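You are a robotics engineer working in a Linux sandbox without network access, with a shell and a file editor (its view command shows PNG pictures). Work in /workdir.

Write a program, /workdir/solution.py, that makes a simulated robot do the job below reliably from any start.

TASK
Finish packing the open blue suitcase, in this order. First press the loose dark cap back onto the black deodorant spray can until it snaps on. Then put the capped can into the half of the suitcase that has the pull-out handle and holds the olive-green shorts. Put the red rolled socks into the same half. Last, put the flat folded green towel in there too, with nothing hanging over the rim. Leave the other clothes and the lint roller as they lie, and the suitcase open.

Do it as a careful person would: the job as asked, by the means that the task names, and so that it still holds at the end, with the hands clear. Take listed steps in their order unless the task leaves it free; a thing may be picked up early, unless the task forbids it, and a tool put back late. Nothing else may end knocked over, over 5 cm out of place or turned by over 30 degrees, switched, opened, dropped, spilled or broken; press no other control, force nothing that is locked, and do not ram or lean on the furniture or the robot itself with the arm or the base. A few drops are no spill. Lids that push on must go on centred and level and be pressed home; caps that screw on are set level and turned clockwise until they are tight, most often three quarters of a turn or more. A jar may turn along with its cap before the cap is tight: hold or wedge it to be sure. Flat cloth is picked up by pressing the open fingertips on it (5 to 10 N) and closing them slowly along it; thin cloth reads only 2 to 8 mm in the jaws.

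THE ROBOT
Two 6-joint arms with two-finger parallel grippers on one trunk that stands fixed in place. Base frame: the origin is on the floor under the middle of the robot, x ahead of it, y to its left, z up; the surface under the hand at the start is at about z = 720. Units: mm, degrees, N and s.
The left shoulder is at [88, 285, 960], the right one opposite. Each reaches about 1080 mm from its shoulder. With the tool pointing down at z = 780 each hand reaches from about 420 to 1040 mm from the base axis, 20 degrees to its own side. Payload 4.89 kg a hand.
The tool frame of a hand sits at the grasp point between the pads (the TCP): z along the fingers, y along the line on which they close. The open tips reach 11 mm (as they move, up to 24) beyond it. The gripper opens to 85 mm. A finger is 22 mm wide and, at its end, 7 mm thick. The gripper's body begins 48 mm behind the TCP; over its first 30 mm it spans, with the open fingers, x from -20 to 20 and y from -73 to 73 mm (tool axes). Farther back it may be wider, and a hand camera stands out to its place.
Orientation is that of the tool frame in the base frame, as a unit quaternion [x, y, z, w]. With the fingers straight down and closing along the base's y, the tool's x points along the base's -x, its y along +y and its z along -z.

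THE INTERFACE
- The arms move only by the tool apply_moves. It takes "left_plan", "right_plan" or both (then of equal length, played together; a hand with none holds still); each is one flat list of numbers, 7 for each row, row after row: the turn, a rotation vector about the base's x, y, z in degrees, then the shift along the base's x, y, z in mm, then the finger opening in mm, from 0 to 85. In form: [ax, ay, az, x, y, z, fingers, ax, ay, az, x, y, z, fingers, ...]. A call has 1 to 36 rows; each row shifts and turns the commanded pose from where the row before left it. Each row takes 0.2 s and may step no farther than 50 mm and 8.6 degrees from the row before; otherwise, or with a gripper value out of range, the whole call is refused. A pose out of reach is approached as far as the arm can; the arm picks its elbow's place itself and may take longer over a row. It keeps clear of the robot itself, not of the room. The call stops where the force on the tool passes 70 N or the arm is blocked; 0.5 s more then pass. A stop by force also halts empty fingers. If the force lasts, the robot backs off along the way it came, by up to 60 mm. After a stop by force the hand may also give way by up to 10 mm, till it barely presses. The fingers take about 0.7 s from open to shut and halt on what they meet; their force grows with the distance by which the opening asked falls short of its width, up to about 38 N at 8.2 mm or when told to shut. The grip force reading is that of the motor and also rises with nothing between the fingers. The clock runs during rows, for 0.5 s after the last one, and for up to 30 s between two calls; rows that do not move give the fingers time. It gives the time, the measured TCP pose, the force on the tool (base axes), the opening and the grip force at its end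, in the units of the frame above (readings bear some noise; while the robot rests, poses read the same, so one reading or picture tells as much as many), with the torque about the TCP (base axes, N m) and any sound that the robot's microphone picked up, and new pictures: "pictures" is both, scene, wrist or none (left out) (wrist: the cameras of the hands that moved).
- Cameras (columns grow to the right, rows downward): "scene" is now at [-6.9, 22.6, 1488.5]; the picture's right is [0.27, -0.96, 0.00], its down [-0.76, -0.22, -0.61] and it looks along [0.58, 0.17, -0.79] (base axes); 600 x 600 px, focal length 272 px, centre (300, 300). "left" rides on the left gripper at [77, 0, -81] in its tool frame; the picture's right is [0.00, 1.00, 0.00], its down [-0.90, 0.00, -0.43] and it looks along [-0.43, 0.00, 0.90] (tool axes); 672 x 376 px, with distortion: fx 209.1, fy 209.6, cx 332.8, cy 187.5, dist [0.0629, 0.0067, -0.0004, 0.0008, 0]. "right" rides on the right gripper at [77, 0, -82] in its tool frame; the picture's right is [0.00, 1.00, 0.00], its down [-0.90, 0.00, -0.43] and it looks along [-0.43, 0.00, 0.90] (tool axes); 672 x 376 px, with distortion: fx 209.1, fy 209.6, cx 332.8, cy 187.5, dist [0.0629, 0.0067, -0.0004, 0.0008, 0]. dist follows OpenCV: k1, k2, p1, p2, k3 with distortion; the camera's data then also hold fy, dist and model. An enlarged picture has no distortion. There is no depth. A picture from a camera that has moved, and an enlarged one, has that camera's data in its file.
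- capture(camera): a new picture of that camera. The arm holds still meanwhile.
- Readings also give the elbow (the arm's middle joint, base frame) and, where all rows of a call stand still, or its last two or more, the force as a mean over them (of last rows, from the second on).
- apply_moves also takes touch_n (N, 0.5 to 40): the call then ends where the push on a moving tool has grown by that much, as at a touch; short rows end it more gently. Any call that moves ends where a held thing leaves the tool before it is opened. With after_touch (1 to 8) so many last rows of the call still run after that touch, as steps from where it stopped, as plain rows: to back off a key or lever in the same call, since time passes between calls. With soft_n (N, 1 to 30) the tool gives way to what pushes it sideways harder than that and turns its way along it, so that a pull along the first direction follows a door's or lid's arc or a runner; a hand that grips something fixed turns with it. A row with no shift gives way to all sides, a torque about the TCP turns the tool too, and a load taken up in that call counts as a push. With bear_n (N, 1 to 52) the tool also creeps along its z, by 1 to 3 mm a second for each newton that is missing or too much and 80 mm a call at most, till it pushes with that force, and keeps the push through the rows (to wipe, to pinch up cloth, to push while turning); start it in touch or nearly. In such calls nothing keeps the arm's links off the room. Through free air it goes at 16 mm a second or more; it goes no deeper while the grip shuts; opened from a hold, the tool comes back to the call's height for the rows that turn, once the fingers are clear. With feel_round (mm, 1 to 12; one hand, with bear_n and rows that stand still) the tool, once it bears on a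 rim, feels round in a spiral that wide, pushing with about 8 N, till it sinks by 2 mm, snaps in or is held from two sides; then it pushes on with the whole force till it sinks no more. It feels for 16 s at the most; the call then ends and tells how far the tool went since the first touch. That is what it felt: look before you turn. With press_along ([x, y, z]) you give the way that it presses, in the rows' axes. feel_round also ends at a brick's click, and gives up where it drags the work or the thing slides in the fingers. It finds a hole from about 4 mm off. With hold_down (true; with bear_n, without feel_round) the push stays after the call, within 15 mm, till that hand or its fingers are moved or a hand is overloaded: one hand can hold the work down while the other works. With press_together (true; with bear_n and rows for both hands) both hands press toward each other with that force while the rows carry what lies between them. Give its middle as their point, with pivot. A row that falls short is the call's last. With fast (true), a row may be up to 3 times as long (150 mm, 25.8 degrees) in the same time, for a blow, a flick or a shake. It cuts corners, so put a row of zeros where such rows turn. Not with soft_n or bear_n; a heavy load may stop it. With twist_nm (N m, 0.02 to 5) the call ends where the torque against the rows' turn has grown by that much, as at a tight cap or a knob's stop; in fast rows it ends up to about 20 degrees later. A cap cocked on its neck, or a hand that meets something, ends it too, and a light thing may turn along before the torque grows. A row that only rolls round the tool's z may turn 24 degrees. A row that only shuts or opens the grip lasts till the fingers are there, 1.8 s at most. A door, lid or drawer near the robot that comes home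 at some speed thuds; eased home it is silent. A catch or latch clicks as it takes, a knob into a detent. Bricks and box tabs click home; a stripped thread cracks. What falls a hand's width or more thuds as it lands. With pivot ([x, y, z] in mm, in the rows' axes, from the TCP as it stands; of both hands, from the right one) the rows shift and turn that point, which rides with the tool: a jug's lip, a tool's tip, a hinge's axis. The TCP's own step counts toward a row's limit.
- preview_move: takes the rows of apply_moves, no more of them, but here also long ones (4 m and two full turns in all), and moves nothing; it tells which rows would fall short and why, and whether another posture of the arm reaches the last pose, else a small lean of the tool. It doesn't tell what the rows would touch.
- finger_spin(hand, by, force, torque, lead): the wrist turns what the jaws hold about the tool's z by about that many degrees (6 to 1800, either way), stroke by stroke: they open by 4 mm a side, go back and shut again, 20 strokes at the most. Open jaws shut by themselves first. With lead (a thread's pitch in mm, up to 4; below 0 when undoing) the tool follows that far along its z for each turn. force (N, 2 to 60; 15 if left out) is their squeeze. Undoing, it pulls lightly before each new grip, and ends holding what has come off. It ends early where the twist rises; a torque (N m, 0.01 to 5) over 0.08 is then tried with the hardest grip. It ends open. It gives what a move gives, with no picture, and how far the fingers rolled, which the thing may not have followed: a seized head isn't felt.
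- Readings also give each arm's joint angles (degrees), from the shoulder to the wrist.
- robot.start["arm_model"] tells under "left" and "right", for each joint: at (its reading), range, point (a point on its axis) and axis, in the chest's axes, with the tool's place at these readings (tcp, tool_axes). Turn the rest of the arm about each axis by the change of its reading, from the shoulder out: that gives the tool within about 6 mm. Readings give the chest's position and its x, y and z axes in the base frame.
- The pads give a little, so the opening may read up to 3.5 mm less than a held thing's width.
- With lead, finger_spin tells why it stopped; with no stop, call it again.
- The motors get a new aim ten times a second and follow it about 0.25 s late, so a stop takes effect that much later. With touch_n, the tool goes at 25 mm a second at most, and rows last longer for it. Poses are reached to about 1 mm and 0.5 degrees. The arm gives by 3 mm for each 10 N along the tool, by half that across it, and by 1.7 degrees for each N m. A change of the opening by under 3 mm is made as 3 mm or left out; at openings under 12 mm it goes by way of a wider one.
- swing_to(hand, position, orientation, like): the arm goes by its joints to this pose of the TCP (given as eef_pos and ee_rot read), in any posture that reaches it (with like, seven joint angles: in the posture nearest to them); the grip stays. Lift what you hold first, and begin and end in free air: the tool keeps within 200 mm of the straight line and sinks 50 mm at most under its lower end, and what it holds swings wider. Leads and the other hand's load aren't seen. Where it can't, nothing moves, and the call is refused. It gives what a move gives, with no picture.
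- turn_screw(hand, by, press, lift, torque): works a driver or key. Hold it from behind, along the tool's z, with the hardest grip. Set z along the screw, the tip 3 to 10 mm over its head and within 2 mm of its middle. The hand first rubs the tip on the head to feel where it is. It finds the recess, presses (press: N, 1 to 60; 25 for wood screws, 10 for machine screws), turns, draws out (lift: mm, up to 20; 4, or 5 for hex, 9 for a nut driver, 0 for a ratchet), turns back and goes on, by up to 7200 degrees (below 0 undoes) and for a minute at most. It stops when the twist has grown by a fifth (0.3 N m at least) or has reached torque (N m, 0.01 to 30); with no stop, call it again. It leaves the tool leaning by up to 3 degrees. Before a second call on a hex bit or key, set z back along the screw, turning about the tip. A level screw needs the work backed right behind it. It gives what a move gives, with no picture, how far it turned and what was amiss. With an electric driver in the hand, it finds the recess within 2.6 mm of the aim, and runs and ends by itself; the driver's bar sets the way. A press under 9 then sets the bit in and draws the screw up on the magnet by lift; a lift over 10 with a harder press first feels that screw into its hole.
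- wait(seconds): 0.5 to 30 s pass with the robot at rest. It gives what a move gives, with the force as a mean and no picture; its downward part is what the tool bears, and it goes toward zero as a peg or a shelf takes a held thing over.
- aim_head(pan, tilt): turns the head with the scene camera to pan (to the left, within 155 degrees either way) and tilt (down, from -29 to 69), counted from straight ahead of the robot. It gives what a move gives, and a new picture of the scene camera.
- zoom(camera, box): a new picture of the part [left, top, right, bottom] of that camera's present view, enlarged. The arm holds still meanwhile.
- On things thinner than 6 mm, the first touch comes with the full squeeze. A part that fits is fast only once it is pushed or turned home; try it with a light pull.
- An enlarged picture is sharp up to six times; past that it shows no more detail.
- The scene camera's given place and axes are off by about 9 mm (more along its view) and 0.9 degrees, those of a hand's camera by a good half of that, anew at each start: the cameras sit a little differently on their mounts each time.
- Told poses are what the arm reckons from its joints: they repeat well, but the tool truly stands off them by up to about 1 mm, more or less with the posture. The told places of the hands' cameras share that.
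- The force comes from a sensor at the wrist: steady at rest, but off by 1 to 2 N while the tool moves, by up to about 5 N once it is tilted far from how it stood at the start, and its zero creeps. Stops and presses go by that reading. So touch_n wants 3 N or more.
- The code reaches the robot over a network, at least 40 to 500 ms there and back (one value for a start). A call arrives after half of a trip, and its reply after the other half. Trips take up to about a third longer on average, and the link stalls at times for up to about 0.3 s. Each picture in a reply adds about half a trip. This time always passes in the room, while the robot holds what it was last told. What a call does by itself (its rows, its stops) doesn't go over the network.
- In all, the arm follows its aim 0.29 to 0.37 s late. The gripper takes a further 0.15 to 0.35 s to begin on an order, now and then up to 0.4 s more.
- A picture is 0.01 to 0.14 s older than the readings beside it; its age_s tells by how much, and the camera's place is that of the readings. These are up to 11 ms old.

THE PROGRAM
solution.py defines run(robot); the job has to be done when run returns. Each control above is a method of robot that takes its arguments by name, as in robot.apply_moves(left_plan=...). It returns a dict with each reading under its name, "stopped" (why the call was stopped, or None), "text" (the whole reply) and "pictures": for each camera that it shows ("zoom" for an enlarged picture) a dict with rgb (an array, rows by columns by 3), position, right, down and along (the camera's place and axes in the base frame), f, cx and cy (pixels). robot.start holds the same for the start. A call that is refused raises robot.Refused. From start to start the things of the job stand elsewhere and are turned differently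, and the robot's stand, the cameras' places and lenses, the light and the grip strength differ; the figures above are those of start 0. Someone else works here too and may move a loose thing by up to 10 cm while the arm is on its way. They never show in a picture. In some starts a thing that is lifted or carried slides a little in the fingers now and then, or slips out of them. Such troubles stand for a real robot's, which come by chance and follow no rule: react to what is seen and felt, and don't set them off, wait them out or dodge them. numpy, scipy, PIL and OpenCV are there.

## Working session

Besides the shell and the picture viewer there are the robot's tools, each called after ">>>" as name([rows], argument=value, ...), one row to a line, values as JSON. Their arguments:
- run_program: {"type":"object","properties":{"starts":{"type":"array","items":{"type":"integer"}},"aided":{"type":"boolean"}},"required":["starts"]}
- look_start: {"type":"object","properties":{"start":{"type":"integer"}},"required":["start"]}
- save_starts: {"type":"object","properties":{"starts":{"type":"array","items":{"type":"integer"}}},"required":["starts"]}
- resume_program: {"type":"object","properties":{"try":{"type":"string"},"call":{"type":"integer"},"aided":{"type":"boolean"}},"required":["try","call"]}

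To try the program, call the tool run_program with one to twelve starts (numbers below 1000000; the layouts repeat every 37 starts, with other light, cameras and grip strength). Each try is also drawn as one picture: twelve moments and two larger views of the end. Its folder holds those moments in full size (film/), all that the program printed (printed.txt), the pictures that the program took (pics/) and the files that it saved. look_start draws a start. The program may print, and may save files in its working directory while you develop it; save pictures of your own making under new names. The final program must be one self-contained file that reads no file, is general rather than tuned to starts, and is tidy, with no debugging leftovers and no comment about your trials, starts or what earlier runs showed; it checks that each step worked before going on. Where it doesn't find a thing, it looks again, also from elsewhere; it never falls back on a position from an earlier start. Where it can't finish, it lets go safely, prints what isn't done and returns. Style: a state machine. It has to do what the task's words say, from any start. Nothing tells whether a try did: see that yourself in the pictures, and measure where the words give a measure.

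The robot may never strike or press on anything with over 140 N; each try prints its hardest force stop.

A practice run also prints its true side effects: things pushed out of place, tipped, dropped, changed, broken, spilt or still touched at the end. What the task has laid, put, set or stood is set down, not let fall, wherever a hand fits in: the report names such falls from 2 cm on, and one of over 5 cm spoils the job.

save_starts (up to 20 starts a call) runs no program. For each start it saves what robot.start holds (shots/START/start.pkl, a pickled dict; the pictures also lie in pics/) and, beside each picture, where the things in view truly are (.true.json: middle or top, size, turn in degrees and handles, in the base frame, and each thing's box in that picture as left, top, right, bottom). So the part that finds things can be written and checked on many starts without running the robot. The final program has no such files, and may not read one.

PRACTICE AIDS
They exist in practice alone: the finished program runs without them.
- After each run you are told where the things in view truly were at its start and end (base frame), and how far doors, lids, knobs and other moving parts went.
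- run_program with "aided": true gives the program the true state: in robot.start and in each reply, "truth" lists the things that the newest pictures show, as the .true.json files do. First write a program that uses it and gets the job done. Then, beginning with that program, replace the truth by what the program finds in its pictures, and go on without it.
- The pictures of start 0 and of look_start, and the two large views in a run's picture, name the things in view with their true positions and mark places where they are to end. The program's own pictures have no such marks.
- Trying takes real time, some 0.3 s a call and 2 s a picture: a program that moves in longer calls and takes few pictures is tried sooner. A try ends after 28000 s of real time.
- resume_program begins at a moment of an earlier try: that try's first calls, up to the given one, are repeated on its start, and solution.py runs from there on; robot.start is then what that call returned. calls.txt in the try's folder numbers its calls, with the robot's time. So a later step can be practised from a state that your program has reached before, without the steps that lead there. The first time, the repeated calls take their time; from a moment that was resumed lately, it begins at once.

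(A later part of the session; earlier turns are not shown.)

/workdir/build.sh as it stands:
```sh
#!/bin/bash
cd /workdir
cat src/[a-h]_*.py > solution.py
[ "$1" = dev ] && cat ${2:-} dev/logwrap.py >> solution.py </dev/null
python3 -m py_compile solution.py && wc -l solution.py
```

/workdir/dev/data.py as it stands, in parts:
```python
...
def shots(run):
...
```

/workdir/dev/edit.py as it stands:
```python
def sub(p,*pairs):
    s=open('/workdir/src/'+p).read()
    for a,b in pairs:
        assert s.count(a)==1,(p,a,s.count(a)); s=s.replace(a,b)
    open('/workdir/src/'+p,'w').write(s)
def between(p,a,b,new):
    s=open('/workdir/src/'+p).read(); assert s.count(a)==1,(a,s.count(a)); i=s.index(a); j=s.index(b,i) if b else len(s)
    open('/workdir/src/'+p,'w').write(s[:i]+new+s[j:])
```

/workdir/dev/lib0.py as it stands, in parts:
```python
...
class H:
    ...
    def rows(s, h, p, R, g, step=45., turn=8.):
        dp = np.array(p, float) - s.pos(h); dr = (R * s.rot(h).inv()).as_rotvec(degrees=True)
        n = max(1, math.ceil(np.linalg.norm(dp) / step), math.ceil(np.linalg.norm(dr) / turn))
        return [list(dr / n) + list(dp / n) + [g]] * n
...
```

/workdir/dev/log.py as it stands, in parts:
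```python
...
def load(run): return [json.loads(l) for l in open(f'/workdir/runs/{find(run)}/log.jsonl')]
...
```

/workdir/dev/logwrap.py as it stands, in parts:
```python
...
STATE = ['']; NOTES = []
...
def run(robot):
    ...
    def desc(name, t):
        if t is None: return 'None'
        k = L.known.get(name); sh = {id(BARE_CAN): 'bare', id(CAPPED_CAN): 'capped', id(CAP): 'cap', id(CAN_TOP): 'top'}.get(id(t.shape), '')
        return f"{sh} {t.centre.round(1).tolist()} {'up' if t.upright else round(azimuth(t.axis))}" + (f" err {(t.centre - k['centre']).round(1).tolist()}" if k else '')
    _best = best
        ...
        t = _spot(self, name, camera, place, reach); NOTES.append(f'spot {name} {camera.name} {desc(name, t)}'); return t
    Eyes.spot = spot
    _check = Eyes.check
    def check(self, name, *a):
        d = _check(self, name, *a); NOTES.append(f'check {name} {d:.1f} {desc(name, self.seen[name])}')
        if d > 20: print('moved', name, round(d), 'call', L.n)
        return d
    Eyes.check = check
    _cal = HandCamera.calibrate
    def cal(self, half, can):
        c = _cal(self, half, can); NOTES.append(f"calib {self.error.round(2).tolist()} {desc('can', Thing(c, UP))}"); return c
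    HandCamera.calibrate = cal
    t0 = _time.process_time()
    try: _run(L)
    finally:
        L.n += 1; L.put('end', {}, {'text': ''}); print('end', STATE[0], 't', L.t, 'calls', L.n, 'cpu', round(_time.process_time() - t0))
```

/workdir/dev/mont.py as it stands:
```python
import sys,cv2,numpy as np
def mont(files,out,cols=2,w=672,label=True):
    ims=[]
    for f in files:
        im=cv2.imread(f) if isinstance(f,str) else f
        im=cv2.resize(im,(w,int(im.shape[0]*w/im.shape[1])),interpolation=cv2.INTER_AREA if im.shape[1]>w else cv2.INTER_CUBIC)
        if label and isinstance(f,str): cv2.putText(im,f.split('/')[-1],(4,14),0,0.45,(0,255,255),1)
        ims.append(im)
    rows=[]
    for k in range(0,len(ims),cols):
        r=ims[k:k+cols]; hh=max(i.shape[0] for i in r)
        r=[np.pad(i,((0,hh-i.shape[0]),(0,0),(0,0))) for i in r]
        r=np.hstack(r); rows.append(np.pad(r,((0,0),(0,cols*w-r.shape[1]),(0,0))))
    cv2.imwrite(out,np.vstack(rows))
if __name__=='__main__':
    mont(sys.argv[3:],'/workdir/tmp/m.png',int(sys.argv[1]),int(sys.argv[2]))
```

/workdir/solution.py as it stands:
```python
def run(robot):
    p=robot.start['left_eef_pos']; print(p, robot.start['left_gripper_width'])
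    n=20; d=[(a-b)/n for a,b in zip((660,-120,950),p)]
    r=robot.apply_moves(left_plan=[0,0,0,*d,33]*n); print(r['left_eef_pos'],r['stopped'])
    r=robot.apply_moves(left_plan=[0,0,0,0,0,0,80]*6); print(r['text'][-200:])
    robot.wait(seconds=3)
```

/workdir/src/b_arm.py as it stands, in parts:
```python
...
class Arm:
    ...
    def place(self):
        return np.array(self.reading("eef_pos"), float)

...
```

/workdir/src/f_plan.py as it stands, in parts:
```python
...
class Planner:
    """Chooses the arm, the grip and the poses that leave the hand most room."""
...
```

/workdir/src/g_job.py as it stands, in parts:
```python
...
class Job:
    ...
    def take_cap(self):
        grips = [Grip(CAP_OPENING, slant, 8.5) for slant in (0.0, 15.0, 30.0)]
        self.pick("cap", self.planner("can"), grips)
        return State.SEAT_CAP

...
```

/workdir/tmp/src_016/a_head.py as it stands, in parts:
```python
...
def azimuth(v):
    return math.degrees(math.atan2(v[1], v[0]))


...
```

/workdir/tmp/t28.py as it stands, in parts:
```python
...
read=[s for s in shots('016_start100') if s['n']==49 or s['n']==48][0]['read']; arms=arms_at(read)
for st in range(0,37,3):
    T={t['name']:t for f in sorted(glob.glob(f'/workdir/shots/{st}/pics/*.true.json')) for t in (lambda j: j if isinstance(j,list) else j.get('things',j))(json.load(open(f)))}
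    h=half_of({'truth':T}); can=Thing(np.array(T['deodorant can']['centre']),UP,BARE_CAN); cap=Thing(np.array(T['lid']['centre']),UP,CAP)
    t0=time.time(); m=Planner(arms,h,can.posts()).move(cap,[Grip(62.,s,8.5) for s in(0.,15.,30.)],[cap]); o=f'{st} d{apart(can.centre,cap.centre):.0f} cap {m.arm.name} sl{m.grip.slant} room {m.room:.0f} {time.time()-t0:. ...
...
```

```bash
cd /workdir && sed -i "s/np.array(T\['lid'\]\['centre'\])/np.array(T['suitcase']['centre'])+[-161,244,-39]/; s/range(0,37,3)/range(0,37,2)/" tmp/t28.py && python3 tmp/t28.py
```

```text
0 d111 cap left sl0.0 room 18 0.2s | can left sl65.0 side -140 room 42 bed [175. -15.] 90 roll -20>60 0.2s | socks sl90.0 room 12 bed [180. 125.] roll 63>-115 0.2s
2 d125 cap left sl0.0 room 18 0.2s | can left sl65.0 side -150 room 45 bed [160. -15.] 90 roll -20>60 0.2s | socks sl90.0 room 12 bed [165. 125.] roll 61>-115 0.2s
4 d126 cap left sl0.0 room 19 0.2s | can left sl65.0 side -140 room 45 bed [175. -15.] 90 roll -21>63 0.2s | socks sl90.0 room 11 bed [180. 125.] roll 65>-112 0.2s
6 d110 cap left sl0.0 room 19 0.2s | can left sl65.0 side -140 room 40 bed [175. -15.] 90 roll -17>67 0.2s | socks sl90.0 room 11 bed [180. 125.] roll 68>-109 0.2s
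8 d72 cap left sl0.0 room 8 0.2s | can left sl65.0 side -120 room 37 bed [175. -15.] 90 roll -25>65 0.2s | socks sl90.0 room 12 bed [180. 125.] roll 68>-110 0.2s
10 d107 cap left sl0.0 room 19 0.2s | can left sl65.0 side -130 room 40 bed [175. -15.] 90 roll -25>63 0.2s | socks sl90.0 room 12 bed [180. 125.] roll 65>-112 0.2s
12 d70 cap left sl0.0 room 6 0.2s | can left sl65.0 side -130 room 31 bed [175. -15.] 90 roll -26>60 0.2s | socks sl90.0 room 12 bed [180. 125.] roll 63>-115 0.2s
14 d78 cap left sl0.0 room 9 0.2s | can left sl65.0 side -130 room 34 bed [175. -15.] 90 roll -32>59 0.2s | socks sl90.0 room 12 bed [180. 125.] roll 60>-117 0.2s
16 d79 cap left sl0.0 room 11 0.2s | can left sl65.0 side -140 room 40 bed [175. -15.] 90 roll -20>62 0.2s | socks sl90.0 room 12 bed [180. 125.] roll 64>-113 0.2s
18 d112 cap left sl0.0 room 19 0.2s | can left sl65.0 side -130 room 41 bed [175. -15.] 90 roll -19>64 0.2s | socks sl90.0 room 12 bed [180. 125.] roll 67>-111 0.2s
20 d83 cap left sl0.0 room 13 0.2s | can left sl65.0 side -130 room 42 bed [175. -15.] 90 roll -25>62 0.2s | socks sl90.0 room 12 bed [180. 125.] roll 64>-113 0.2s
22 d78 cap left sl0.0 room 10 0.2s | can left sl65.0 side -140 room 40 bed [175. -15.] 90 roll -25>59 0.2s | socks sl90.0 room 12 bed [180. 125.] roll 60>-117 0.2s
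24 d113 cap left sl0.0 room 19 0.2s | can left sl65.0 side -140 room 42 bed [175. -15.] 90 roll -16>65 0.2s | socks sl90.0 room 11 bed [180. 125.] roll 68>-110 0.2s
26 d81 cap left sl0.0 room 12 0.2s | can left sl65.0 side -130 room 42 bed [175. -15.] 90 roll -19>64 0.2s | socks sl90.0 room 11 bed [180. 125.] roll 67>-111 0.2s
28 d73 cap left sl0.0 room 7 0.2s | can left sl65.0 side -130 room 41 bed [175. -15.] 90 roll -24>60 0.2s | socks sl90.0 room 12 bed [180. 125.] roll 63>-115 0.2s
30 d79 cap left sl0.0 room 12 0.2s | can left sl65.0 side -130 room 41 bed [175. -15.] 90 roll -20>65 0.2s | socks sl90.0 room 12 bed [180. 125.] roll 68>-110 0.2s
32 d64 cap left sl0.0 room 0 0.2s | can left sl65.0 side -140 room 29 bed [175. -15.] 90 roll -21>63 0.2s | socks sl90.0 room 12 bed [180. 125.] roll 65>-112 0.2s
34 d119 cap left sl0.0 room 19 0.2s | can left sl65.0 side -140 room 40 bed [175. -15.] 90 roll -21>62 0.2s | socks sl90.0 room 12 bed [180. 125.] roll 64>-113 0.2s
36 d107 cap left sl0.0 room 18 0.2s | can left sl65.0 side -130 room 31 bed [175. -15.] 90 roll -26>60 0.2s | socks sl90.0 room 12 bed [180. 125.] roll 63>-115 0.2s
```

```bash
cd /workdir && sed -i 's/for slant in (0.0, 15.0, 30.0)\]/for slant in (0.0, -14.0, -26.0)]/' src/g_job.py && cat > dev/mkinject.py <<'EOF'
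"""python3 dev/mkinject.py "{start: [(state, nth holding move, share), ...]}" -> tmp/inject.py"""
import sys,pickle
plans=eval(sys.argv[1]); keyed={}
for st,plan in plans.items():
    s=pickle.load(open(f'/workdir/shots/{st}/start.pkl','rb')); keyed[tuple(round(v) for v in list(s['left_eef_pos'])+list(s['right_eef_pos']))]=plan
open('/workdir/tmp/inject.py','w').write(f'''

_PLANS = {keyed!r}
_play = Arm._play; _todo = None; _count = Counter()
def _inject(self, rows, **options):
    global _todo
    if _todo is None:
        s = self.link.robot.start; here = np.array(list(s['left_eef_pos']) + list(s['right_eef_pos']))
        key = min(_PLANS, key=lambda k: np.abs(here - k).sum()); _todo = list(_PLANS[key]) if np.abs(here - key).sum() < 6 else []
    if not self.holding: _count.clear()
    elif _todo and STATE[0] == _todo[0][0]:
        _count[STATE[0]] += 1
        if _count[STATE[0]] > _todo[0][1]:
            k = max(1, round(_todo.pop(0)[2] * len(rows))); _play(self, rows[:k], **options); print('DROP at', self.place.round().tolist(), end=' ')
            return _play(self, [[0.0] * 6 + [min(85.0, self.opening + 35.0)]] * 7 + [[0.0] * 6 + [self.opening]] * 5)
    return _play(self, rows, **options)
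Arm._play = _inject
''')
EOF
python3 - <<'EOF'
s=open('/workdir/dev/logwrap.py').read()
s=s.replace("""    _cal = HandCamera""","""    _move = Planner.move
    def move(self, *a):
        m = _move(self, *a); NOTES.append(f'plan {m.arm.name} o{m.grip.opening} sl{m.grip.slant} room {m.room:.0f} z {m.grasp[1][:, 2].round(2).tolist()} goal {m.goal.centre.round().tolist()}'); return m
    Planner.move = move
    _cal = HandCamera""")
s=s.replace("""{'up' if t.upright else round(azimuth(t.axis))}" +""","""{('up' if t.axis[2] > 0 else 'down') if t.upright else round(azimuth(t.axis))}{' flat' * getattr(t, 'flat', 0)}" +""")
open('/workdir/dev/logwrap.py','w').write(s)
EOF
python3 dev/mkinject.py "{32:[], 5:[('pack_can',0,.6),('pack_socks',0,1.),('take_towel',0,.7)], 7:[('pack_can',1,.15),('pack_socks',1,.3),('lay_towel',0,.3)], 9:[('take_cap',0,1.),('lay_towel',0,.6)], 10:[('seat_cap',0,1.),('pack_can',2,.5)], 11:[('pack_can',0,1.),('lay_towel',1,.3)]}" && ./build.sh dev tmp/inject.py
```

```text
1441 solution.py
```

>>> run_program(starts=[32,5,7,9,10,11], aided=true)

```text
start 32: the program crashed; ended at 195 s after 82 calls; force stops 0; side effects: none; picture: runs/018_start32/film.png
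truly, at the start (base frame, mm): deodorant can middle [388.0, 127.0, 797.0], turned 1.0 degrees; suitcase middle [611.0, -134.0, 780.0], turned -90.0 degrees; clean rolled socks middle [800.0, 120.0, 748.0]; folded towel middle [452.0, 650.0, 725.0], its own corners [[557.0, 801.0, 723.0], [549.0, 799.0, 729.0], [550.0, 501.0, 728.0], [553.0, 503.0, 723.0]], 53% lying open; baggage label middle [628.0, 67.0, 816.0], its own corners [[597.0, 66.0, 794.0], [668.0, 69.0, 798.0], [637.0, 67.0, 829.0], [614.0, 67.0, 835.0]], 24% lying open; olive shorts middle [431.0, -106.0, 770.0], its own corners (two of the hem, then the upper outer ends) [[358.0, 11.0, 792.0], [358.0, -207.0, 756.0], [516.0, -184.0, 747.0], [473.0, 26.0, 747.0]], the middle of its top edge [474.0, -105.0, 747.0], 27% lying open; third lock dial middle [457.0, 52.0, 782.0], turned to 252.0 degrees (shut 0.0, open 324.0); suitcase pull handle middle [507.0, -148.0, 734.0], slid to 0.0 (shut 0.0, open 400.0); second lock dial middle [443.0, 52.0, 782.0], turned to 72.0 degrees (shut 0.0, open 324.0); first lock dial middle [428.0, 52.0, 782.0], turned to 144.0 degrees (shut 0.0, open 324.0); dirt-bike t-shirt middle [639.0, 327.0, 726.0], its own corners (two of the hem, then the upper outer ends) [[329.0, 272.0, 731.0], [328.0, 269.0, 727.0], [828.0, 295.0, 725.0], [808.0, 421.0, 732.0]], the middle of its top edge [908.0, 373.0, 722.0], 51% lying open; grey lint roller roll middle [632.0, 213.0, 748.0], turned to -0.7 degrees (shut 0.0, open 360.0); lint roller middle [555.0, 208.0, 745.0], turned -86.0 degrees; lid middle [450.0, 110.0, 741.0], turned -90.0 degrees; pull handle release button middle [325.0, -148.0, 734.0], slid to -0.0 (shut 0.0, open 4.0)
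truly, at the end (base frame, mm): deodorant can middle [778.0, -166.0, 770.0], turned 180.0 degrees; suitcase middle [611.0, -134.0, 780.0], turned -90.0 degrees; clean rolled socks middle [792.0, -25.0, 774.0]; folded towel middle [452.0, 650.0, 725.0], its own corners [[557.0, 801.0, 723.0], [549.0, 799.0, 729.0], [550.0, 501.0, 728.0], [553.0, 503.0, 723.0]], 53% lying open; lock-side suitcase hook middle [455.0, -760.0, 815.0], turned to 90.0 degrees (shut 0.0, open 90.0); suitcase lid middle [612.0, -553.0, 750.0], turned to 180.0 degrees (shut 0.0, open 180.0)
truly, parts that move: third lock dial turns from 0 (shut) to 324 (open) degrees: 252 at the start, 252 to 252 on the way, 252 at the end; suitcase pull handle slides from 0 (shut) to 400 (open) mm: 0 at the start, 0 to 0 on the way, 0 at the end; second lock dial turns from 0 (shut) to 324 (open) degrees: 72 at the start, 72 to 72 on the way, 72 at the end; first lock dial turns from 0 (shut) to 324 (open) degrees: 144 at the start, 144 to 144 on the way, 144 at the end; grey lint roller roll turns from 0 (shut) to 360 (open) degrees: -0.7 at the start, -0.7 to -0.7 on the way, -0.7 at the end; pull handle release button slides from 0 (shut) to 4 (open) mm: -0 at the start, -0 to -0 on the way, -0 at the end; suitcase lid turns from 0 (shut) to 180 (open) degrees: 180 at the start, 180 to 180 on the way, 180 at the end; back left castor turns from 0 (shut) to 360 (open) degrees: 2.2 at the start, 2.2 to 2.4 on the way, 2.4 at the end
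call 82 t 194.6 end take_towel t 194.6 calls 83 cpu 10
Traceback (most recent call last):
  File "solution.py", line 1439, in run
    try: _run(L)
         ~~~~^^^
  File "solution.py", line 1361, in run
    Job(robot).run()
    ~~~~~~~~~~~~~~^^
  File "solution.py", line 1057, in run
    state = getattr(self, state.name.lower())()
  File "solution.py", line 1407, in g
    try: return fn(self)
                ~~^^^^^^
  File "solution.py", line 1286, in take_towel
    towel = self.eyes.find("towel")
  File "solution.py", line 834, in find
    thing = self.spot(name, camera, place, reach)
  File "solution.py", line 1422, in spot
    t = _spot(self, name, camera, place, reach); NOTES.append(f'spot {name} {camera.name} {desc(name, t)}'); return t
                                                                                           ~~~~^^^^^^^^^
  File "solution.py", line 1415, in desc
    return f"{sh} {t.centre.round(1).tolist()} {('up' if t.axis[2] > 0 else 'down') if t.upright else round(azimuth(t.axis))}{' flat' * getattr(t, 'flat', 0)}" + (f" err {(t.centre - k['centre']).round(1).tolist()}" if k else '')
                                                                                                                              ~~~~~~~~^~~~~~~~~~~~~~~~~~~~~~~
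TypeError: can't multiply sequence by non-int of type 'numpy.bool'

start 5: the program ran to its end; ended at 200 s after 99 calls; force stops 0; side effects: none; picture: runs/018_start5/film.png
truly, at the start (base frame, mm): deodorant can middle [252.0, 88.0, 797.0], turned -154.0 degrees; suitcase middle [511.0, -184.0, 780.0], turned -90.0 degrees; clean rolled socks middle [700.0, 70.0, 748.0]; folded towel middle [352.0, 600.0, 725.0], its own corners [[457.0, 751.0, 723.0], [449.0, 749.0, 729.0], [450.0, 451.0, 728.0], [453.0, 453.0, 723.0]], 53% lying open; baggage label middle [528.0, 17.0, 816.0], its own corners [[497.0, 16.0, 794.0], [568.0, 19.0, 798.0], [537.0, 17.0, 829.0], [514.0, 17.0, 835.0]], 24% lying open; suitcase pull handle middle [407.0, -198.0, 734.0], slid to 0.0 (shut 0.0, open 400.0); olive shorts middle [331.0, -156.0, 770.0], its own corners (two of the hem, then the upper outer ends) [[258.0, -39.0, 792.0], [258.0, -257.0, 756.0], [416.0, -234.0, 747.0], [373.0, -24.0, 747.0]], the middle of its top edge [374.0, -155.0, 747.0], 27% lying open; grey lint roller roll middle [532.0, 163.0, 748.0], turned to -0.7 degrees (shut 0.0, open 360.0); third lock dial middle [357.0, 2.0, 782.0], turned to 252.0 degrees (shut 0.0, open 324.0); lint roller middle [455.0, 158.0, 745.0], turned -86.0 degrees; second lock dial middle [342.0, 2.0, 782.0], turned to 72.0 degrees (shut 0.0, open 324.0); dirt-bike t-shirt middle [539.0, 277.0, 726.0], its own corners (two of the hem, then the upper outer ends) [[229.0, 222.0, 731.0], [228.0, 219.0, 727.0], [728.0, 245.0, 725.0], [708.0, 372.0, 732.0]], the middle of its top edge [808.0, 323.0, 722.0], 51% lying open; first lock dial middle [328.0, 2.0, 782.0], turned to 144.0 degrees (shut 0.0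, open 324.0)
truly, at the end (base frame, mm): deodorant can middle [385.0, 116.0, 744.0], turned 92.0 degrees; suitcase middle [512.0, -184.0, 780.0], turned -90.0 degrees; clean rolled socks middle [700.0, 70.0, 748.0]; folded towel middle [352.0, 600.0, 725.0], its own corners [[457.0, 751.0, 723.0], [449.0, 749.0, 729.0], [450.0, 451.0, 728.0], [453.0, 453.0, 723.0]], 53% lying open; lock-side suitcase hook middle [355.0, -811.0, 815.0], turned to 90.0 degrees (shut 0.0, open 90.0); suitcase lid middle [512.0, -603.0, 750.0], turned to 180.0 degrees (shut 0.0, open 180.0); trousers middle [718.0, 710.0, 769.0], its own corners (two of the hem, then the upper outer ends) [[580.0, 572.0, 786.0], [757.0, 538.0, 801.0], [800.0, 746.0, 740.0], [599.0, 842.0, 735.0]], the middle of its top edge [750.0, 784.0, 769.0], 21% lying open; long end of the drawcord middle [601.0, 831.0, 738.0]
truly, parts that move: suitcase pull handle slides from 0 (shut) to 400 (open) mm: 0 at the start, 0 to 0 on the way, 0 at the end; grey lint roller roll turns from 0 (shut) to 360 (open) degrees: -0.7 at the start, -10.7 to -0.7 on the way, -9.5 at the end; third lock dial turns from 0 (shut) to 324 (open) degrees: 252 at the start, 252 to 252 on the way, 252 at the end; second lock dial turns from 0 (shut) to 324 (open) degrees: 72 at the start, 72 to 72 on the way, 72 at the end; first lock dial turns from 0 (shut) to 324 (open) degrees: 144 at the start, 144 to 144 on the way, 144 at the end; suitcase lid turns from 0 (shut) to 180 (open) degrees: 180 at the start, 180 to 180 on the way, 180 at the end; pull handle release button slides from 0 (shut) to 4 (open) mm: -0 at the start, -0 to -0 on the way, -0 at the end; lock-side suitcase hook turns from 0 (shut) to 90 (open) degrees: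 90 at the start, 90 to 90 on the way, 90 at the end
DROP at [296.0, 88.0, 912.0] call 54 t 98.8 PACK_CAN: the can slipped out of the fingers
call 65 t 124.3 PACK_CAN: the hand met something beside the can
call 73 t 141.4 PACK_CAN: the hand met something beside the can
call 81 t 158.0 PACK_CAN: the hand met something beside the can
call 89 t 174.7 PACK_CAN: the hand met something beside the can
call 97 t 191.8 PACK_CAN: the hand met something beside the can
Not done: cap the can and pack it; pack the socks; pack the towel
end pack_can t 200.2 calls 100 cpu 20

start 7: the program crashed; ended at 296 s after 127 calls; force stops 0; side effects: none; picture: runs/018_start7/film.png
truly, at the start (base frame, mm): deodorant can middle [332.0, 180.0, 797.0], turned 7.0 degrees; suitcase middle [561.0, -84.0, 780.0], turned -90.0 degrees; clean rolled socks middle [750.0, 170.0, 748.0]; folded towel middle [402.0, 700.0, 725.0], its own corners [[507.0, 851.0, 723.0], [499.0, 849.0, 729.0], [500.0, 551.0, 728.0], [503.0, 553.0, 723.0]], 53% lying open; baggage label middle [578.0, 117.0, 816.0], its own corners [[547.0, 116.0, 794.0], [618.0, 119.0, 798.0], [587.0, 117.0, 829.0], [564.0, 117.0, 835.0]], 24% lying open; suitcase pull handle middle [457.0, -98.0, 734.0], slid to 0.0 (shut 0.0, open 400.0); olive shorts middle [381.0, -56.0, 770.0], its own corners (two of the hem, then the upper outer ends) [[308.0, 61.0, 792.0], [308.0, -157.0, 756.0], [466.0, -134.0, 747.0], [423.0, 76.0, 747.0]], the middle of its top edge [424.0, -55.0, 747.0], 27% lying open; third lock dial middle [407.0, 102.0, 782.0], turned to 252.0 degrees (shut 0.0, open 324.0); second lock dial middle [393.0, 102.0, 782.0], turned to 72.0 degrees (shut 0.0, open 324.0); first lock dial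 middle [378.0, 102.0, 782.0], turned to 144.0 degrees (shut 0.0, open 324.0); lint roller middle [506.0, 258.0, 745.0], turned -86.0 degrees; grey lint roller roll middle [582.0, 263.0, 748.0], turned to -0.7 degrees (shut 0.0, open 360.0); dirt-bike t-shirt middle [589.0, 377.0, 726.0], its own corners (two of the hem, then the upper outer ends) [[279.0, 322.0, 731.0], [278.0, 319.0, 727.0], [778.0, 345.0, 725.0], [758.0, 472.0, 732.0]], the middle of its top edge [858.0, 423.0, 722.0], 51% lying open; pull handle release button middle [275.0, -98.0, 734.0], slid to -0.0 (shut 0.0, open 4.0); lid middle [400.0, 160.0, 741.0], turned -90.0 degrees
truly, at the end (base frame, mm): deodorant can middle [734.0, -110.0, 770.0], turned 0.0 degrees; suitcase middle [562.0, -84.0, 780.0], turned -90.0 degrees; clean rolled socks middle [709.0, 13.0, 774.0]; folded towel middle [402.0, 700.0, 725.0], its own corners [[507.0, 851.0, 723.0], [499.0, 849.0, 729.0], [500.0, 551.0, 728.0], [503.0, 553.0, 723.0]], 53% lying open; lock-side suitcase hook middle [405.0, -710.0, 815.0], turned to 90.0 degrees (shut 0.0, open 90.0); suitcase lid middle [562.0, -503.0, 750.0], turned to 180.0 degrees (shut 0.0, open 180.0); wheel-side suitcase hook middle [760.0, -711.0, 815.0], turned to 90.0 degrees (shut 0.0, open 90.0)
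truly, parts that move: suitcase pull handle slides from 0 (shut) to 400 (open) mm: 0 at the start, 0 to 0 on the way, 0 at the end; third lock dial turns from 0 (shut) to 324 (open) degrees: 252 at the start, 252 to 252 on the way, 252 at the end; second lock dial turns from 0 (shut) to 324 (open) degrees: 72 at the start, 72 to 72 on the way, 72 at the end; first lock dial turns from 0 (shut) to 324 (open) degrees: 144 at the start, 144 to 144 on the way, 144 at the end; grey lint roller roll turns from 0 (shut) to 360 (open) degrees: -0.7 at the start, -0.7 to -0.7 on the way, -0.7 at the end; pull handle release button slides from 0 (shut) to 4 (open) mm: -0 at the start, -0 to -0 on the way, -0 at the end; suitcase lid turns from 0 (shut) to 180 (open) degrees: 180 at the start, 180 to 180 on the way, 180 at the end; back left wheel turns from 0 (shut) to 360 (open) degrees: -0 at the start, -0 to -0 on the way, -0 at the end
DROP at [538.0, 82.0, 1008.0] call 58 t 115.1 PACK_CAN: the can slipped out of the fingers
DROP at [752.0, 167.0, 954.0] call 104 t 249.8 PACK_SOCKS: the socks slipped out of the fingers
call 127 t 295.1 end take_towel t 295.1 calls 128 cpu 32
Traceback (most recent call last):
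  File "solution.py", line 1439, in run
    try: _run(L)
         ~~~~^^^
  File "solution.py", line 1361, in run
    Job(robot).run()
    ~~~~~~~~~~~~~~^^
  File "solution.py", line 1057, in run
    state = getattr(self, state.name.lower())()
  File "solution.py", line 1407, in g
    try: return fn(self)
                ~~^^^^^^
  File "solution.py", line 1286, in take_towel
    towel = self.eyes.find("towel")
  File "solution.py", line 834, in find
    thing = self.spot(name, camera, place, reach)
  File "solution.py", line 1422, in spot
    t = _spot(self, name, camera, place, reach); NOTES.append(f'spot {name} {camera.name} {desc(name, t)}'); return t
                                                                                           ~~~~^^^^^^^^^
  File "solution.py", line 1415, in desc
    return f"{sh} {t.centre.round(1).tolist()} {('up' if t.axis[2] > 0 else 'down') if t.upright else round(azimuth(t.axis))}{' flat' * getattr(t, 'flat', 0)}" + (f" err {(t.centre - k['centre']).round(1).tolist()}" if k else '')
                                                                                                                              ~~~~~~~~^~~~~~~~~~~~~~~~~~~~~~~
TypeError: can't multiply sequence by non-int of type 'numpy.bool'

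start 9: the program crashed; ended at 241 s after 127 calls; force stops 0; side effects: none; picture: runs/018_start9/film.png
truly, at the start (base frame, mm): deodorant can middle [227.0, 74.0, 797.0], turned 113.0 degrees; suitcase middle [511.0, -184.0, 780.0], turned -90.0 degrees; clean rolled socks middle [700.0, 70.0, 748.0]; folded towel middle [352.0, 600.0, 725.0], its own corners [[457.0, 751.0, 723.0], [449.0, 749.0, 729.0], [450.0, 451.0, 728.0], [453.0, 453.0, 723.0]], 53% lying open; grey lint roller roll middle [532.0, 163.0, 748.0], turned to -0.7 degrees (shut 0.0, open 360.0); dirt-bike t-shirt middle [539.0, 277.0, 726.0], its own corners (two of the hem, then the upper outer ends) [[229.0, 222.0, 731.0], [228.0, 219.0, 727.0], [728.0, 245.0, 725.0], [708.0, 372.0, 732.0]], the middle of its top edge [808.0, 323.0, 722.0], 51% lying open; lint roller middle [455.0, 158.0, 745.0], turned -86.0 degrees; baggage label middle [528.0, 17.0, 816.0], its own corners [[497.0, 16.0, 794.0], [568.0, 19.0, 798.0], [537.0, 17.0, 829.0], [514.0, 17.0, 835.0]], 24% lying open; suitcase pull handle middle [407.0, -198.0, 734.0], slid to 0.0 (shut 0.0, open 400.0); olive shorts middle [331.0, -156.0, 770.0], its own corners (two of the hem, then the upper outer ends) [[258.0, -39.0, 792.0], [258.0, -257.0, 756.0], [416.0, -234.0, 747.0], [373.0, -24.0, 747.0]], the middle of its top edge [374.0, -155.0, 747.0], 27% lying open
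truly, at the end (base frame, mm): deodorant can middle [677.0, -200.0, 770.0], turned 0.0 degrees; suitcase middle [511.0, -184.0, 780.0], turned -90.0 degrees; clean rolled socks middle [635.0, -68.0, 774.0]; folded towel middle [352.0, 600.0, 725.0], its own corners [[457.0, 751.0, 723.0], [449.0, 749.0, 729.0], [450.0, 451.0, 728.0], [453.0, 453.0, 723.0]], 53% lying open; lock-side suitcase hook middle [355.0, -810.0, 815.0], turned to 90.0 degrees (shut 0.0, open 90.0); suitcase lid middle [512.0, -603.0, 750.0], turned to 180.0 degrees (shut 0.0, open 180.0); trousers middle [718.0, 710.0, 769.0], its own corners (two of the hem, then the upper outer ends) [[580.0, 572.0, 786.0], [757.0, 538.0, 801.0], [800.0, 746.0, 740.0], [599.0, 842.0, 735.0]], the middle of its top edge [750.0, 784.0, 769.0], 21% lying open; long end of the drawcord middle [601.0, 831.0, 738.0]
truly, parts that move: grey lint roller roll turns from 0 (shut) to 360 (open) degrees: -0.7 at the start, -0.7 to -0.7 on the way, -0.7 at the end; suitcase pull handle slides from 0 (shut) to 400 (open) mm: 0 at the start, 0 to 0 on the way, 0 at the end; suitcase lid turns from 0 (shut) to 180 (open) degrees: 180 at the start, 180 to 180 on the way, 180 at the end; pull handle release button slides from 0 (shut) to 4 (open) mm: -0 at the start, -0 to -0 on the way, -0 at the end; first lock dial turns from 0 (shut) to 324 (open) degrees: 144 at the start, 144 to 144 on the way, 144 at the end; second lock dial turns from 0 (shut) to 324 (open) degrees: 72 at the start, 72 to 72 on the way, 72 at the end; third lock dial turns from 0 (shut) to 324 (open) degrees: 252 at the start, 252 to 252 on the way, 252 at the end; back left castor turns from 0 (shut) to 360 (open) degrees: 2.2 at the start, 2.2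 to 2.4 on the way, 2.4 at the end
DROP at [351.0, 61.0, 956.0] call 32 t 54.9 TAKE_CAP: the cap slipped out of the fingers
call 75 t 134.4 PACK_CAN: the can slipped out of the fingers
call 86 t 158.1 PACK_CAN: the can slipped out of the fingers
call 127 t 240.7 end take_towel t 240.7 calls 128 cpu 16
Traceback (most recent call last):
  File "solution.py", line 1439, in run
    try: _run(L)
         ~~~~^^^
  File "solution.py", line 1361, in run
    Job(robot).run()
    ~~~~~~~~~~~~~~^^
  File "solution.py", line 1057, in run
    state = getattr(self, state.name.lower())()
  File "solution.py", line 1407, in g
    try: return fn(self)
                ~~^^^^^^
  File "solution.py", line 1286, in take_towel
    towel = self.eyes.find("towel")
  File "solution.py", line 834, in find
    thing = self.spot(name, camera, place, reach)
  File "solution.py", line 1422, in spot
    t = _spot(self, name, camera, place, reach); NOTES.append(f'spot {name} {camera.name} {desc(name, t)}'); return t
                                                                                           ~~~~^^^^^^^^^
  File "solution.py", line 1415, in desc
    return f"{sh} {t.centre.round(1).tolist()} {('up' if t.axis[2] > 0 else 'down') if t.upright else round(azimuth(t.axis))}{' flat' * getattr(t, 'flat', 0)}" + (f" err {(t.centre - k['centre']).round(1).tolist()}" if k else '')
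                                                                                                                              ~~~~~~~~^~~~~~~~~~~~~~~~~~~~~~~
TypeError: can't multiply sequence by non-int of type 'numpy.bool'

start 10: the program ran to its end; ended at 334 s after 190 calls; force stops 0; side effects: deodorant/cap on the floor; picture: runs/018_start10/film.png
truly, at the start (base frame, mm): deodorant can middle [345.0, 131.0, 797.0], turned 53.0 degrees; suitcase middle [611.0, -134.0, 780.0], turned -90.0 degrees; clean rolled socks middle [800.0, 120.0, 748.0]; folded towel middle [452.0, 650.0, 725.0], its own corners [[557.0, 801.0, 723.0], [549.0, 799.0, 729.0], [550.0, 501.0, 728.0], [553.0, 503.0, 723.0]], 53% lying open; baggage label middle [628.0, 67.0, 816.0], its own corners [[597.0, 66.0, 794.0], [668.0, 69.0, 798.0], [637.0, 67.0, 829.0], [614.0, 67.0, 835.0]], 24% lying open; lint roller middle [555.0, 208.0, 745.0], turned -86.0 degrees; suitcase pull handle middle [507.0, -148.0, 734.0], slid to 0.0 (shut 0.0, open 400.0); grey lint roller roll middle [632.0, 213.0, 748.0], turned to -0.7 degrees (shut 0.0, open 360.0); first lock dial middle [428.0, 52.0, 782.0], turned to 144.0 degrees (shut 0.0, open 324.0); olive shorts middle [431.0, -106.0, 770.0], its own corners (two of the hem, then the upper outer ends) [[358.0, 11.0, 792.0], [358.0, -207.0, 756.0], [516.0, -184.0, 747.0], [473.0, 26.0, 747.0]], the middle of its top edge [474.0, -105.0, 747.0], 27% lying open; lid middle [450.0, 110.0, 741.0], turned -90.0 degrees; dirt-bike t-shirt middle [639.0, 327.0, 726.0], its own corners (two of the hem, then the upper outer ends) [[329.0, 272.0, 731.0], [328.0, 269.0, 727.0], [828.0, 295.0, 725.0], [808.0, 421.0, 732.0]],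 the middle of its top edge [908.0, 373.0, 722.0], 51% lying open; suitcase lid middle [612.0, -553.0, 750.0], turned to 180.0 degrees (shut 0.0, open 180.0)
truly, at the end (base frame, mm): deodorant can middle [345.0, 131.0, 797.0], turned 53.0 degrees; suitcase middle [611.0, -134.0, 780.0], turned -90.0 degrees; clean rolled socks middle [800.0, 120.0, 748.0]; folded towel middle [452.0, 650.0, 725.0], its own corners [[557.0, 801.0, 723.0], [549.0, 799.0, 729.0], [550.0, 501.0, 728.0], [553.0, 503.0, 723.0]], 53% lying open; lock-side suitcase hook middle [455.0, -760.0, 815.0], turned to 90.0 degrees (shut 0.0, open 90.0); suitcase lid middle [612.0, -553.0, 750.0], turned to 180.0 degrees (shut 0.0, open 180.0)
truly, parts that move: suitcase pull handle slides from 0 (shut) to 400 (open) mm: 0 at the start, 0 to 0 on the way, 0 at the end; grey lint roller roll turns from 0 (shut) to 360 (open) degrees: -0.7 at the start, -0.7 to -0.7 on the way, -0.7 at the end; first lock dial turns from 0 (shut) to 324 (open) degrees: 144 at the start, 144 to 144 on the way, 144 at the end; suitcase lid turns from 0 (shut) to 180 (open) degrees: 180 at the start, 180 to 180 on the way, 180 at the end; pull handle release button slides from 0 (shut) to 4 (open) mm: -0 at the start, -0 to -0 on the way, -0 at the end; second lock dial turns from 0 (shut) to 324 (open) degrees: 72 at the start, 72 to 72 on the way, 72 at the end; third lock dial turns from 0 (shut) to 324 (open) degrees: 252 at the start, 252 to 252 on the way, 252 at the end; lock-side suitcase hook turns from 0 (shut) to 90 (open) degrees: 90 at the start, 90 to 90 on the way, 90 at the end
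DROP at [347.0, 85.0, 968.0] call 33 t 58.4 SEAT_CAP: the cap slipped out of the fingers
call 56 t 98.5 TURN_CAP: the cap is no longer where it was seen
call 89 t 158.5 TURN_CAP: the top of the cap was not felt
call 105 t 184.4 TURN_CAP: the cap is no longer where it was seen
call 130 t 224.6 TURN_CAP: the top of the cap was not felt
call 143 t 248.9 TURN_CAP: the top of the cap was not felt
call 156 t 274.0 TURN_CAP: the top of the cap was not felt
call 172 t 300.7 TURN_CAP: the cap is no longer where it was seen
call 187 t 328.2 TURN_CAP: the top of the cap was not felt
Not done: cap the can and pack it; pack the socks; pack the towel
end turn_cap t 334.0 calls 191 cpu 55

start 11: the program crashed; ended at 204 s after 98 calls; force stops 0; side effects: none; picture: runs/018_start11/film.png
truly, at the start (base frame, mm): deodorant can middle [285.0, 89.0, 797.0], turned 4.0 degrees; suitcase middle [561.0, -184.0, 780.0], turned -90.0 degrees; clean rolled socks middle [750.0, 70.0, 748.0]; folded towel middle [402.0, 600.0, 725.0], its own corners [[507.0, 751.0, 723.0], [499.0, 749.0, 729.0], [500.0, 451.0, 728.0], [503.0, 453.0, 723.0]], 53% lying open; baggage label middle [578.0, 17.0, 816.0], its own corners [[547.0, 16.0, 794.0], [618.0, 19.0, 798.0], [587.0, 17.0, 829.0], [564.0, 17.0, 835.0]], 24% lying open; suitcase pull handle middle [457.0, -198.0, 734.0], slid to 0.0 (shut 0.0, open 400.0); olive shorts middle [381.0, -156.0, 770.0], its own corners (two of the hem, then the upper outer ends) [[308.0, -39.0, 792.0], [308.0, -257.0, 756.0], [466.0, -234.0, 747.0], [423.0, -24.0, 747.0]], the middle of its top edge [424.0, -155.0, 747.0], 27% lying open; lint roller middle [505.0, 158.0, 745.0], turned -86.0 degrees; grey lint roller roll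 middle [582.0, 163.0, 748.0], turned to -0.7 degrees (shut 0.0, open 360.0); dirt-bike t-shirt middle [589.0, 277.0, 726.0], its own corners (two of the hem, then the upper outer ends) [[279.0, 222.0, 731.0], [278.0, 219.0, 727.0], [778.0, 245.0, 725.0], [758.0, 372.0, 732.0]], the middle of its top edge [858.0, 323.0, 722.0], 51% lying open
truly, at the end (base frame, mm): deodorant can middle [736.0, -205.0, 770.0], turned 0.0 degrees; suitcase middle [561.0, -184.0, 780.0], turned -90.0 degrees; clean rolled socks middle [740.0, -77.0, 774.0]; folded towel middle [402.0, 600.0, 725.0], its own corners [[507.0, 751.0, 723.0], [499.0, 749.0, 729.0], [500.0, 451.0, 728.0], [503.0, 453.0, 723.0]], 53% lying open; lock-side suitcase hook middle [405.0, -810.0, 815.0], turned to 90.0 degrees (shut 0.0, open 90.0); suitcase lid middle [562.0, -603.0, 750.0], turned to 180.0 degrees (shut 0.0, open 180.0)
truly, parts that move: suitcase pull handle slides from 0 (shut) to 400 (open) mm: 0 at the start, 0 to 0 on the way, 0 at the end; grey lint roller roll turns from 0 (shut) to 360 (open) degrees: -0.7 at the start, -0.7 to -0.7 on the way, -0.7 at the end; suitcase lid turns from 0 (shut) to 180 (open) degrees: 180 at the start, 180 to 180 on the way, 180 at the end; pull handle release button slides from 0 (shut) to 4 (open) mm: -0 at the start, -0 to -0 on the way, -0 at the end; first lock dial turns from 0 (shut) to 324 (open) degrees: 144 at the start, 144 to 144 on the way, 144 at the end; second lock dial turns from 0 (shut) to 324 (open) degrees: 72 at the start, 72 to 72 on the way, 72 at the end; third lock dial turns from 0 (shut) to 324 (open) degrees: 252 at the start, 252 to 252 on the way, 252 at the end; back left castor turns from 0 (shut) to 360 (open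) degrees: 2.3 at the start, 2.3 to 2.3 on the way, 2.3 at the end
DROP at [395.0, 90.0, 1009.0] call 56 t 97.3 PACK_CAN: the can slipped out of the fingers
call 98 t 203.8 end take_towel t 203.8 calls 99 cpu 21
Traceback (most recent call last):
  File "solution.py", line 1439, in run
    try: _run(L)
         ~~~~^^^
  File "solution.py", line 1361, in run
    Job(robot).run()
    ~~~~~~~~~~~~~~^^
  File "solution.py", line 1057, in run
    state = getattr(self, state.name.lower())()
  File "solution.py", line 1407, in g
    try: return fn(self)
                ~~^^^^^^
  File "solution.py", line 1286, in take_towel
    towel = self.eyes.find("towel")
  File "solution.py", line 834, in find
    thing = self.spot(name, camera, place, reach)
  File "solution.py", line 1422, in spot
    t = _spot(self, name, camera, place, reach); NOTES.append(f'spot {name} {camera.name} {desc(name, t)}'); return t
                                                                                           ~~~~^^^^^^^^^
  File "solution.py", line 1415, in desc
    return f"{sh} {t.centre.round(1).tolist()} {('up' if t.axis[2] > 0 else 'down') if t.upright else round(azimuth(t.axis))}{' flat' * getattr(t, 'flat', 0)}" + (f" err {(t.centre - k['centre']).round(1).tolist()}" if k else '')
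                                                                                                                              ~~~~~~~~^~~~~~~~~~~~~~~~~~~~~~~
TypeError: can't multiply sequence by non-int of type 'numpy.bool'
```

```bash
cd /workdir && sed -i "s/{' flat' \* getattr(t, 'flat', 0)}/{' flat' * int(getattr(t, 'flat', 0))}/" dev/logwrap.py; python3 dev/log.py 018_start5 54 66 can | grep -v '^[0-9]* zoom' | cut -c1-200; python3 dev/log.py 018_start9 72 87 can | grep -v '^[0-9]* zoom'| grep -v '^     > best' | cut -c1-150; cat > tmp/t29.py <<'EOF'
exec(open('/workdir/dev/env.py').read())
S=[s for s in shots('018_start5') if s['zoom'] and 56<s['n']<66]
S2=[s for s in shots('018_start10') if s['zoom'] and s['n'] in range(34,92)]
mont([s['file'] for s in S[-4:]]+[s['file'] for s in S2[1:24:3]],'/workdir/tmp/m.png',4,380)
EOF
python3 tmp/t29.py; python3 dev/log.py 018_start10 33 90 notes | grep -o 'best [0-9. ]*; spot cap [^;]*' | cut -c1-90
```

```text
54 98.8 pack_can  [296.0,88.2,912.0] Fz -1.1 w 33.2  heard: thud can[385,116,744]t90
     > ! Slipped the can slipped out of the fingers
55 100.1 pack_can  [296.0,88.2,912.0] Fz -1.2 w 48.1  can[385,116,744]t90
56 101.3 pack_can  [296.1,88.5,955.1] Fz -0.9 w 48.1  can[385,116,744]t90
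57 104.5 size_up  [340.4,77.2,967.1] Fz 0.7 w 85.1  can[385,116,744]t90
     > best 0.36 0.31 ; best 0.78 0.78 ; spot can left capped [391.5, 114.2, 744.0] 1 err [6.5, -1.8, 0.0]
59 107.6 size_up  [438.3,116.0,967.5] Fz 0.3 w 85.1  can[385,116,744]t90
     > best 0.34 0.31 ; best 0.71 0.71 ; spot can left capped [391.7, 114.4, 744.0] 2 err [6.7, -1.6, 0.0] ; plan left o75.0 sl90.0 room 13 z [0.0, 0.0, -1.0] goal [668.0, -197.0, 770.0]
61 114.8 pack_can  [392.3,113.0,930.3] Fz 0.5 w 75.2  can[385,116,744]t90
     > best 0.79 ; check can 3.6 capped [395.1, 115.8, 744.0] 2 err [10.1, -0.2, 0.0]
63 119.4 pack_can touch=4.0 [392.4,114.4,842.0] Fz 0.6 w 75.2  can[385,116,744]t90
     > best 0.81 ; check can 3.3 capped [391.7, 115.8, 744.0] 2 err [6.7, -0.2, 0.0]
65 124.3 pack_can touch=4.0 [392.5,116.7,758.3] Fz 2.7 w 75.2 stopped in row 20 (left h can[385,116,744]t90
     > ! Failed the hand met something beside the can
66 126.7 pack_can  [391.6,116.9,954.8] Fz 0.0 w 75.2  can[385,116,744]t90
72 122.4 pack_can  [227.9,74.3,802.5] Fz -1.6 w 47.7  can[229,75,797]t0
73 124.9 pack_can  [337.9,73.8,1008.0] Fz -3.8 w 47.7  can[339,75,1003]t0
74 131.6 pack_can  [555.6,-100.5,957.9] Fz -1.1 w 47.7  can[556,-106,960]t90
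75 134.4 pack_can  [690.2,-207.5,839.2] Fz 0.1 w 32.5 stopped in row 10 (left h can[685,-210,770]t90
     > ! Slipped the can slipped out of the fingers
76 135.7 pack_can  [690.1,-207.5,839.3] Fz 0.1 w 47.7  can[685,-210,770]t90
77 137.3 pack_can  [690.0,-207.5,954.7] Fz -0.9 w 47.7  can[685,-210,770]t90
78 140.4 size_up  [645.4,-218.6,968.6] Fz 0.2 w 85.2  can[685,-210,770]t90
80 145.2 pack_can  [661.5,-201.6,942.7] Fz 0.7 w 75.3  can[685,-210,770]t90
82 149.3 pack_can touch=4.0 [661.8,-201.0,862.6] Fz 0.5 w 75.3  can[685,-210,770]t90
84 154.0 pack_can touch=4.0 [686.6,-202.8,771.7] Fz 0.6 w 75.3  can[685,-210,770]t90
85 156.0 pack_can  [686.5,-203.3,774.3] Fz 5.2 w 47.7  can[687,-210,770]t90
86 158.1 pack_can  [686.4,-203.4,951.9] Fz 0.3 w 33.2 stopped in row 7 (left ha heard: thud can[711,-204,770]t90
     > ! Slipped the can slipped out of the fingers
87 159.3 pack_can  [686.3,-203.3,952.1] Fz 0.3 w 48.4  can[711,-204,770]t90
best 0.32 0.29 ; spot cap left None
best 0.53 0.41 ; spot cap scene None
best 0.60 0.52 ; spot cap scene cap [737.4, 707.4, 744.0] 132 err [390.4, 622.4, -215.0]
best 0.48 0.43 ; spot cap left None
best 0.56 0.48 ; spot cap left cap [362.5, 767.4, 744.0] -178 err [15.5, 682.4, -215.0]
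best 0.55 0.55 ; spot cap left cap [359.8, 771.9, 744.0] 180 err [12.8, 686.9, -215.0]
best 0.63 0.63 ; spot cap left cap [289.6, 785.0, 744.0] -5 err [-57.4, 700.0, -215.0]
best 0.54 0.53 ; spot cap left None
best 0.55 0.49 ; spot cap left cap [362.5, 767.4, 744.0] -178 err [15.5, 682.4, -215.0]
best 0.54 0.54 ; spot cap left None
best 0.60 0.53 ; spot cap scene cap [737.8, 709.0, 744.0] 132 err [390.8, 624.0, -215.0]
best 0.45 0.41 ; spot cap left None
best 0.51 0.49 ; spot cap scene None
best 0.54 0.52 ; spot cap scene None
best 0.59 0.56 ; spot cap right cap [284.6, -642.8, 744.0] 90 err [-62.4, -727.8, -215.0]
best 0.72 0.72 ; spot cap right cap [237.0, -644.9, 744.0] 89 err [-110.0, -729.9, -215.0]
best 0.89 0.89 ; spot cap right cap [265.3, -642.2, 744.0] 89 err [-81.7, -727.2, -215.0]
```

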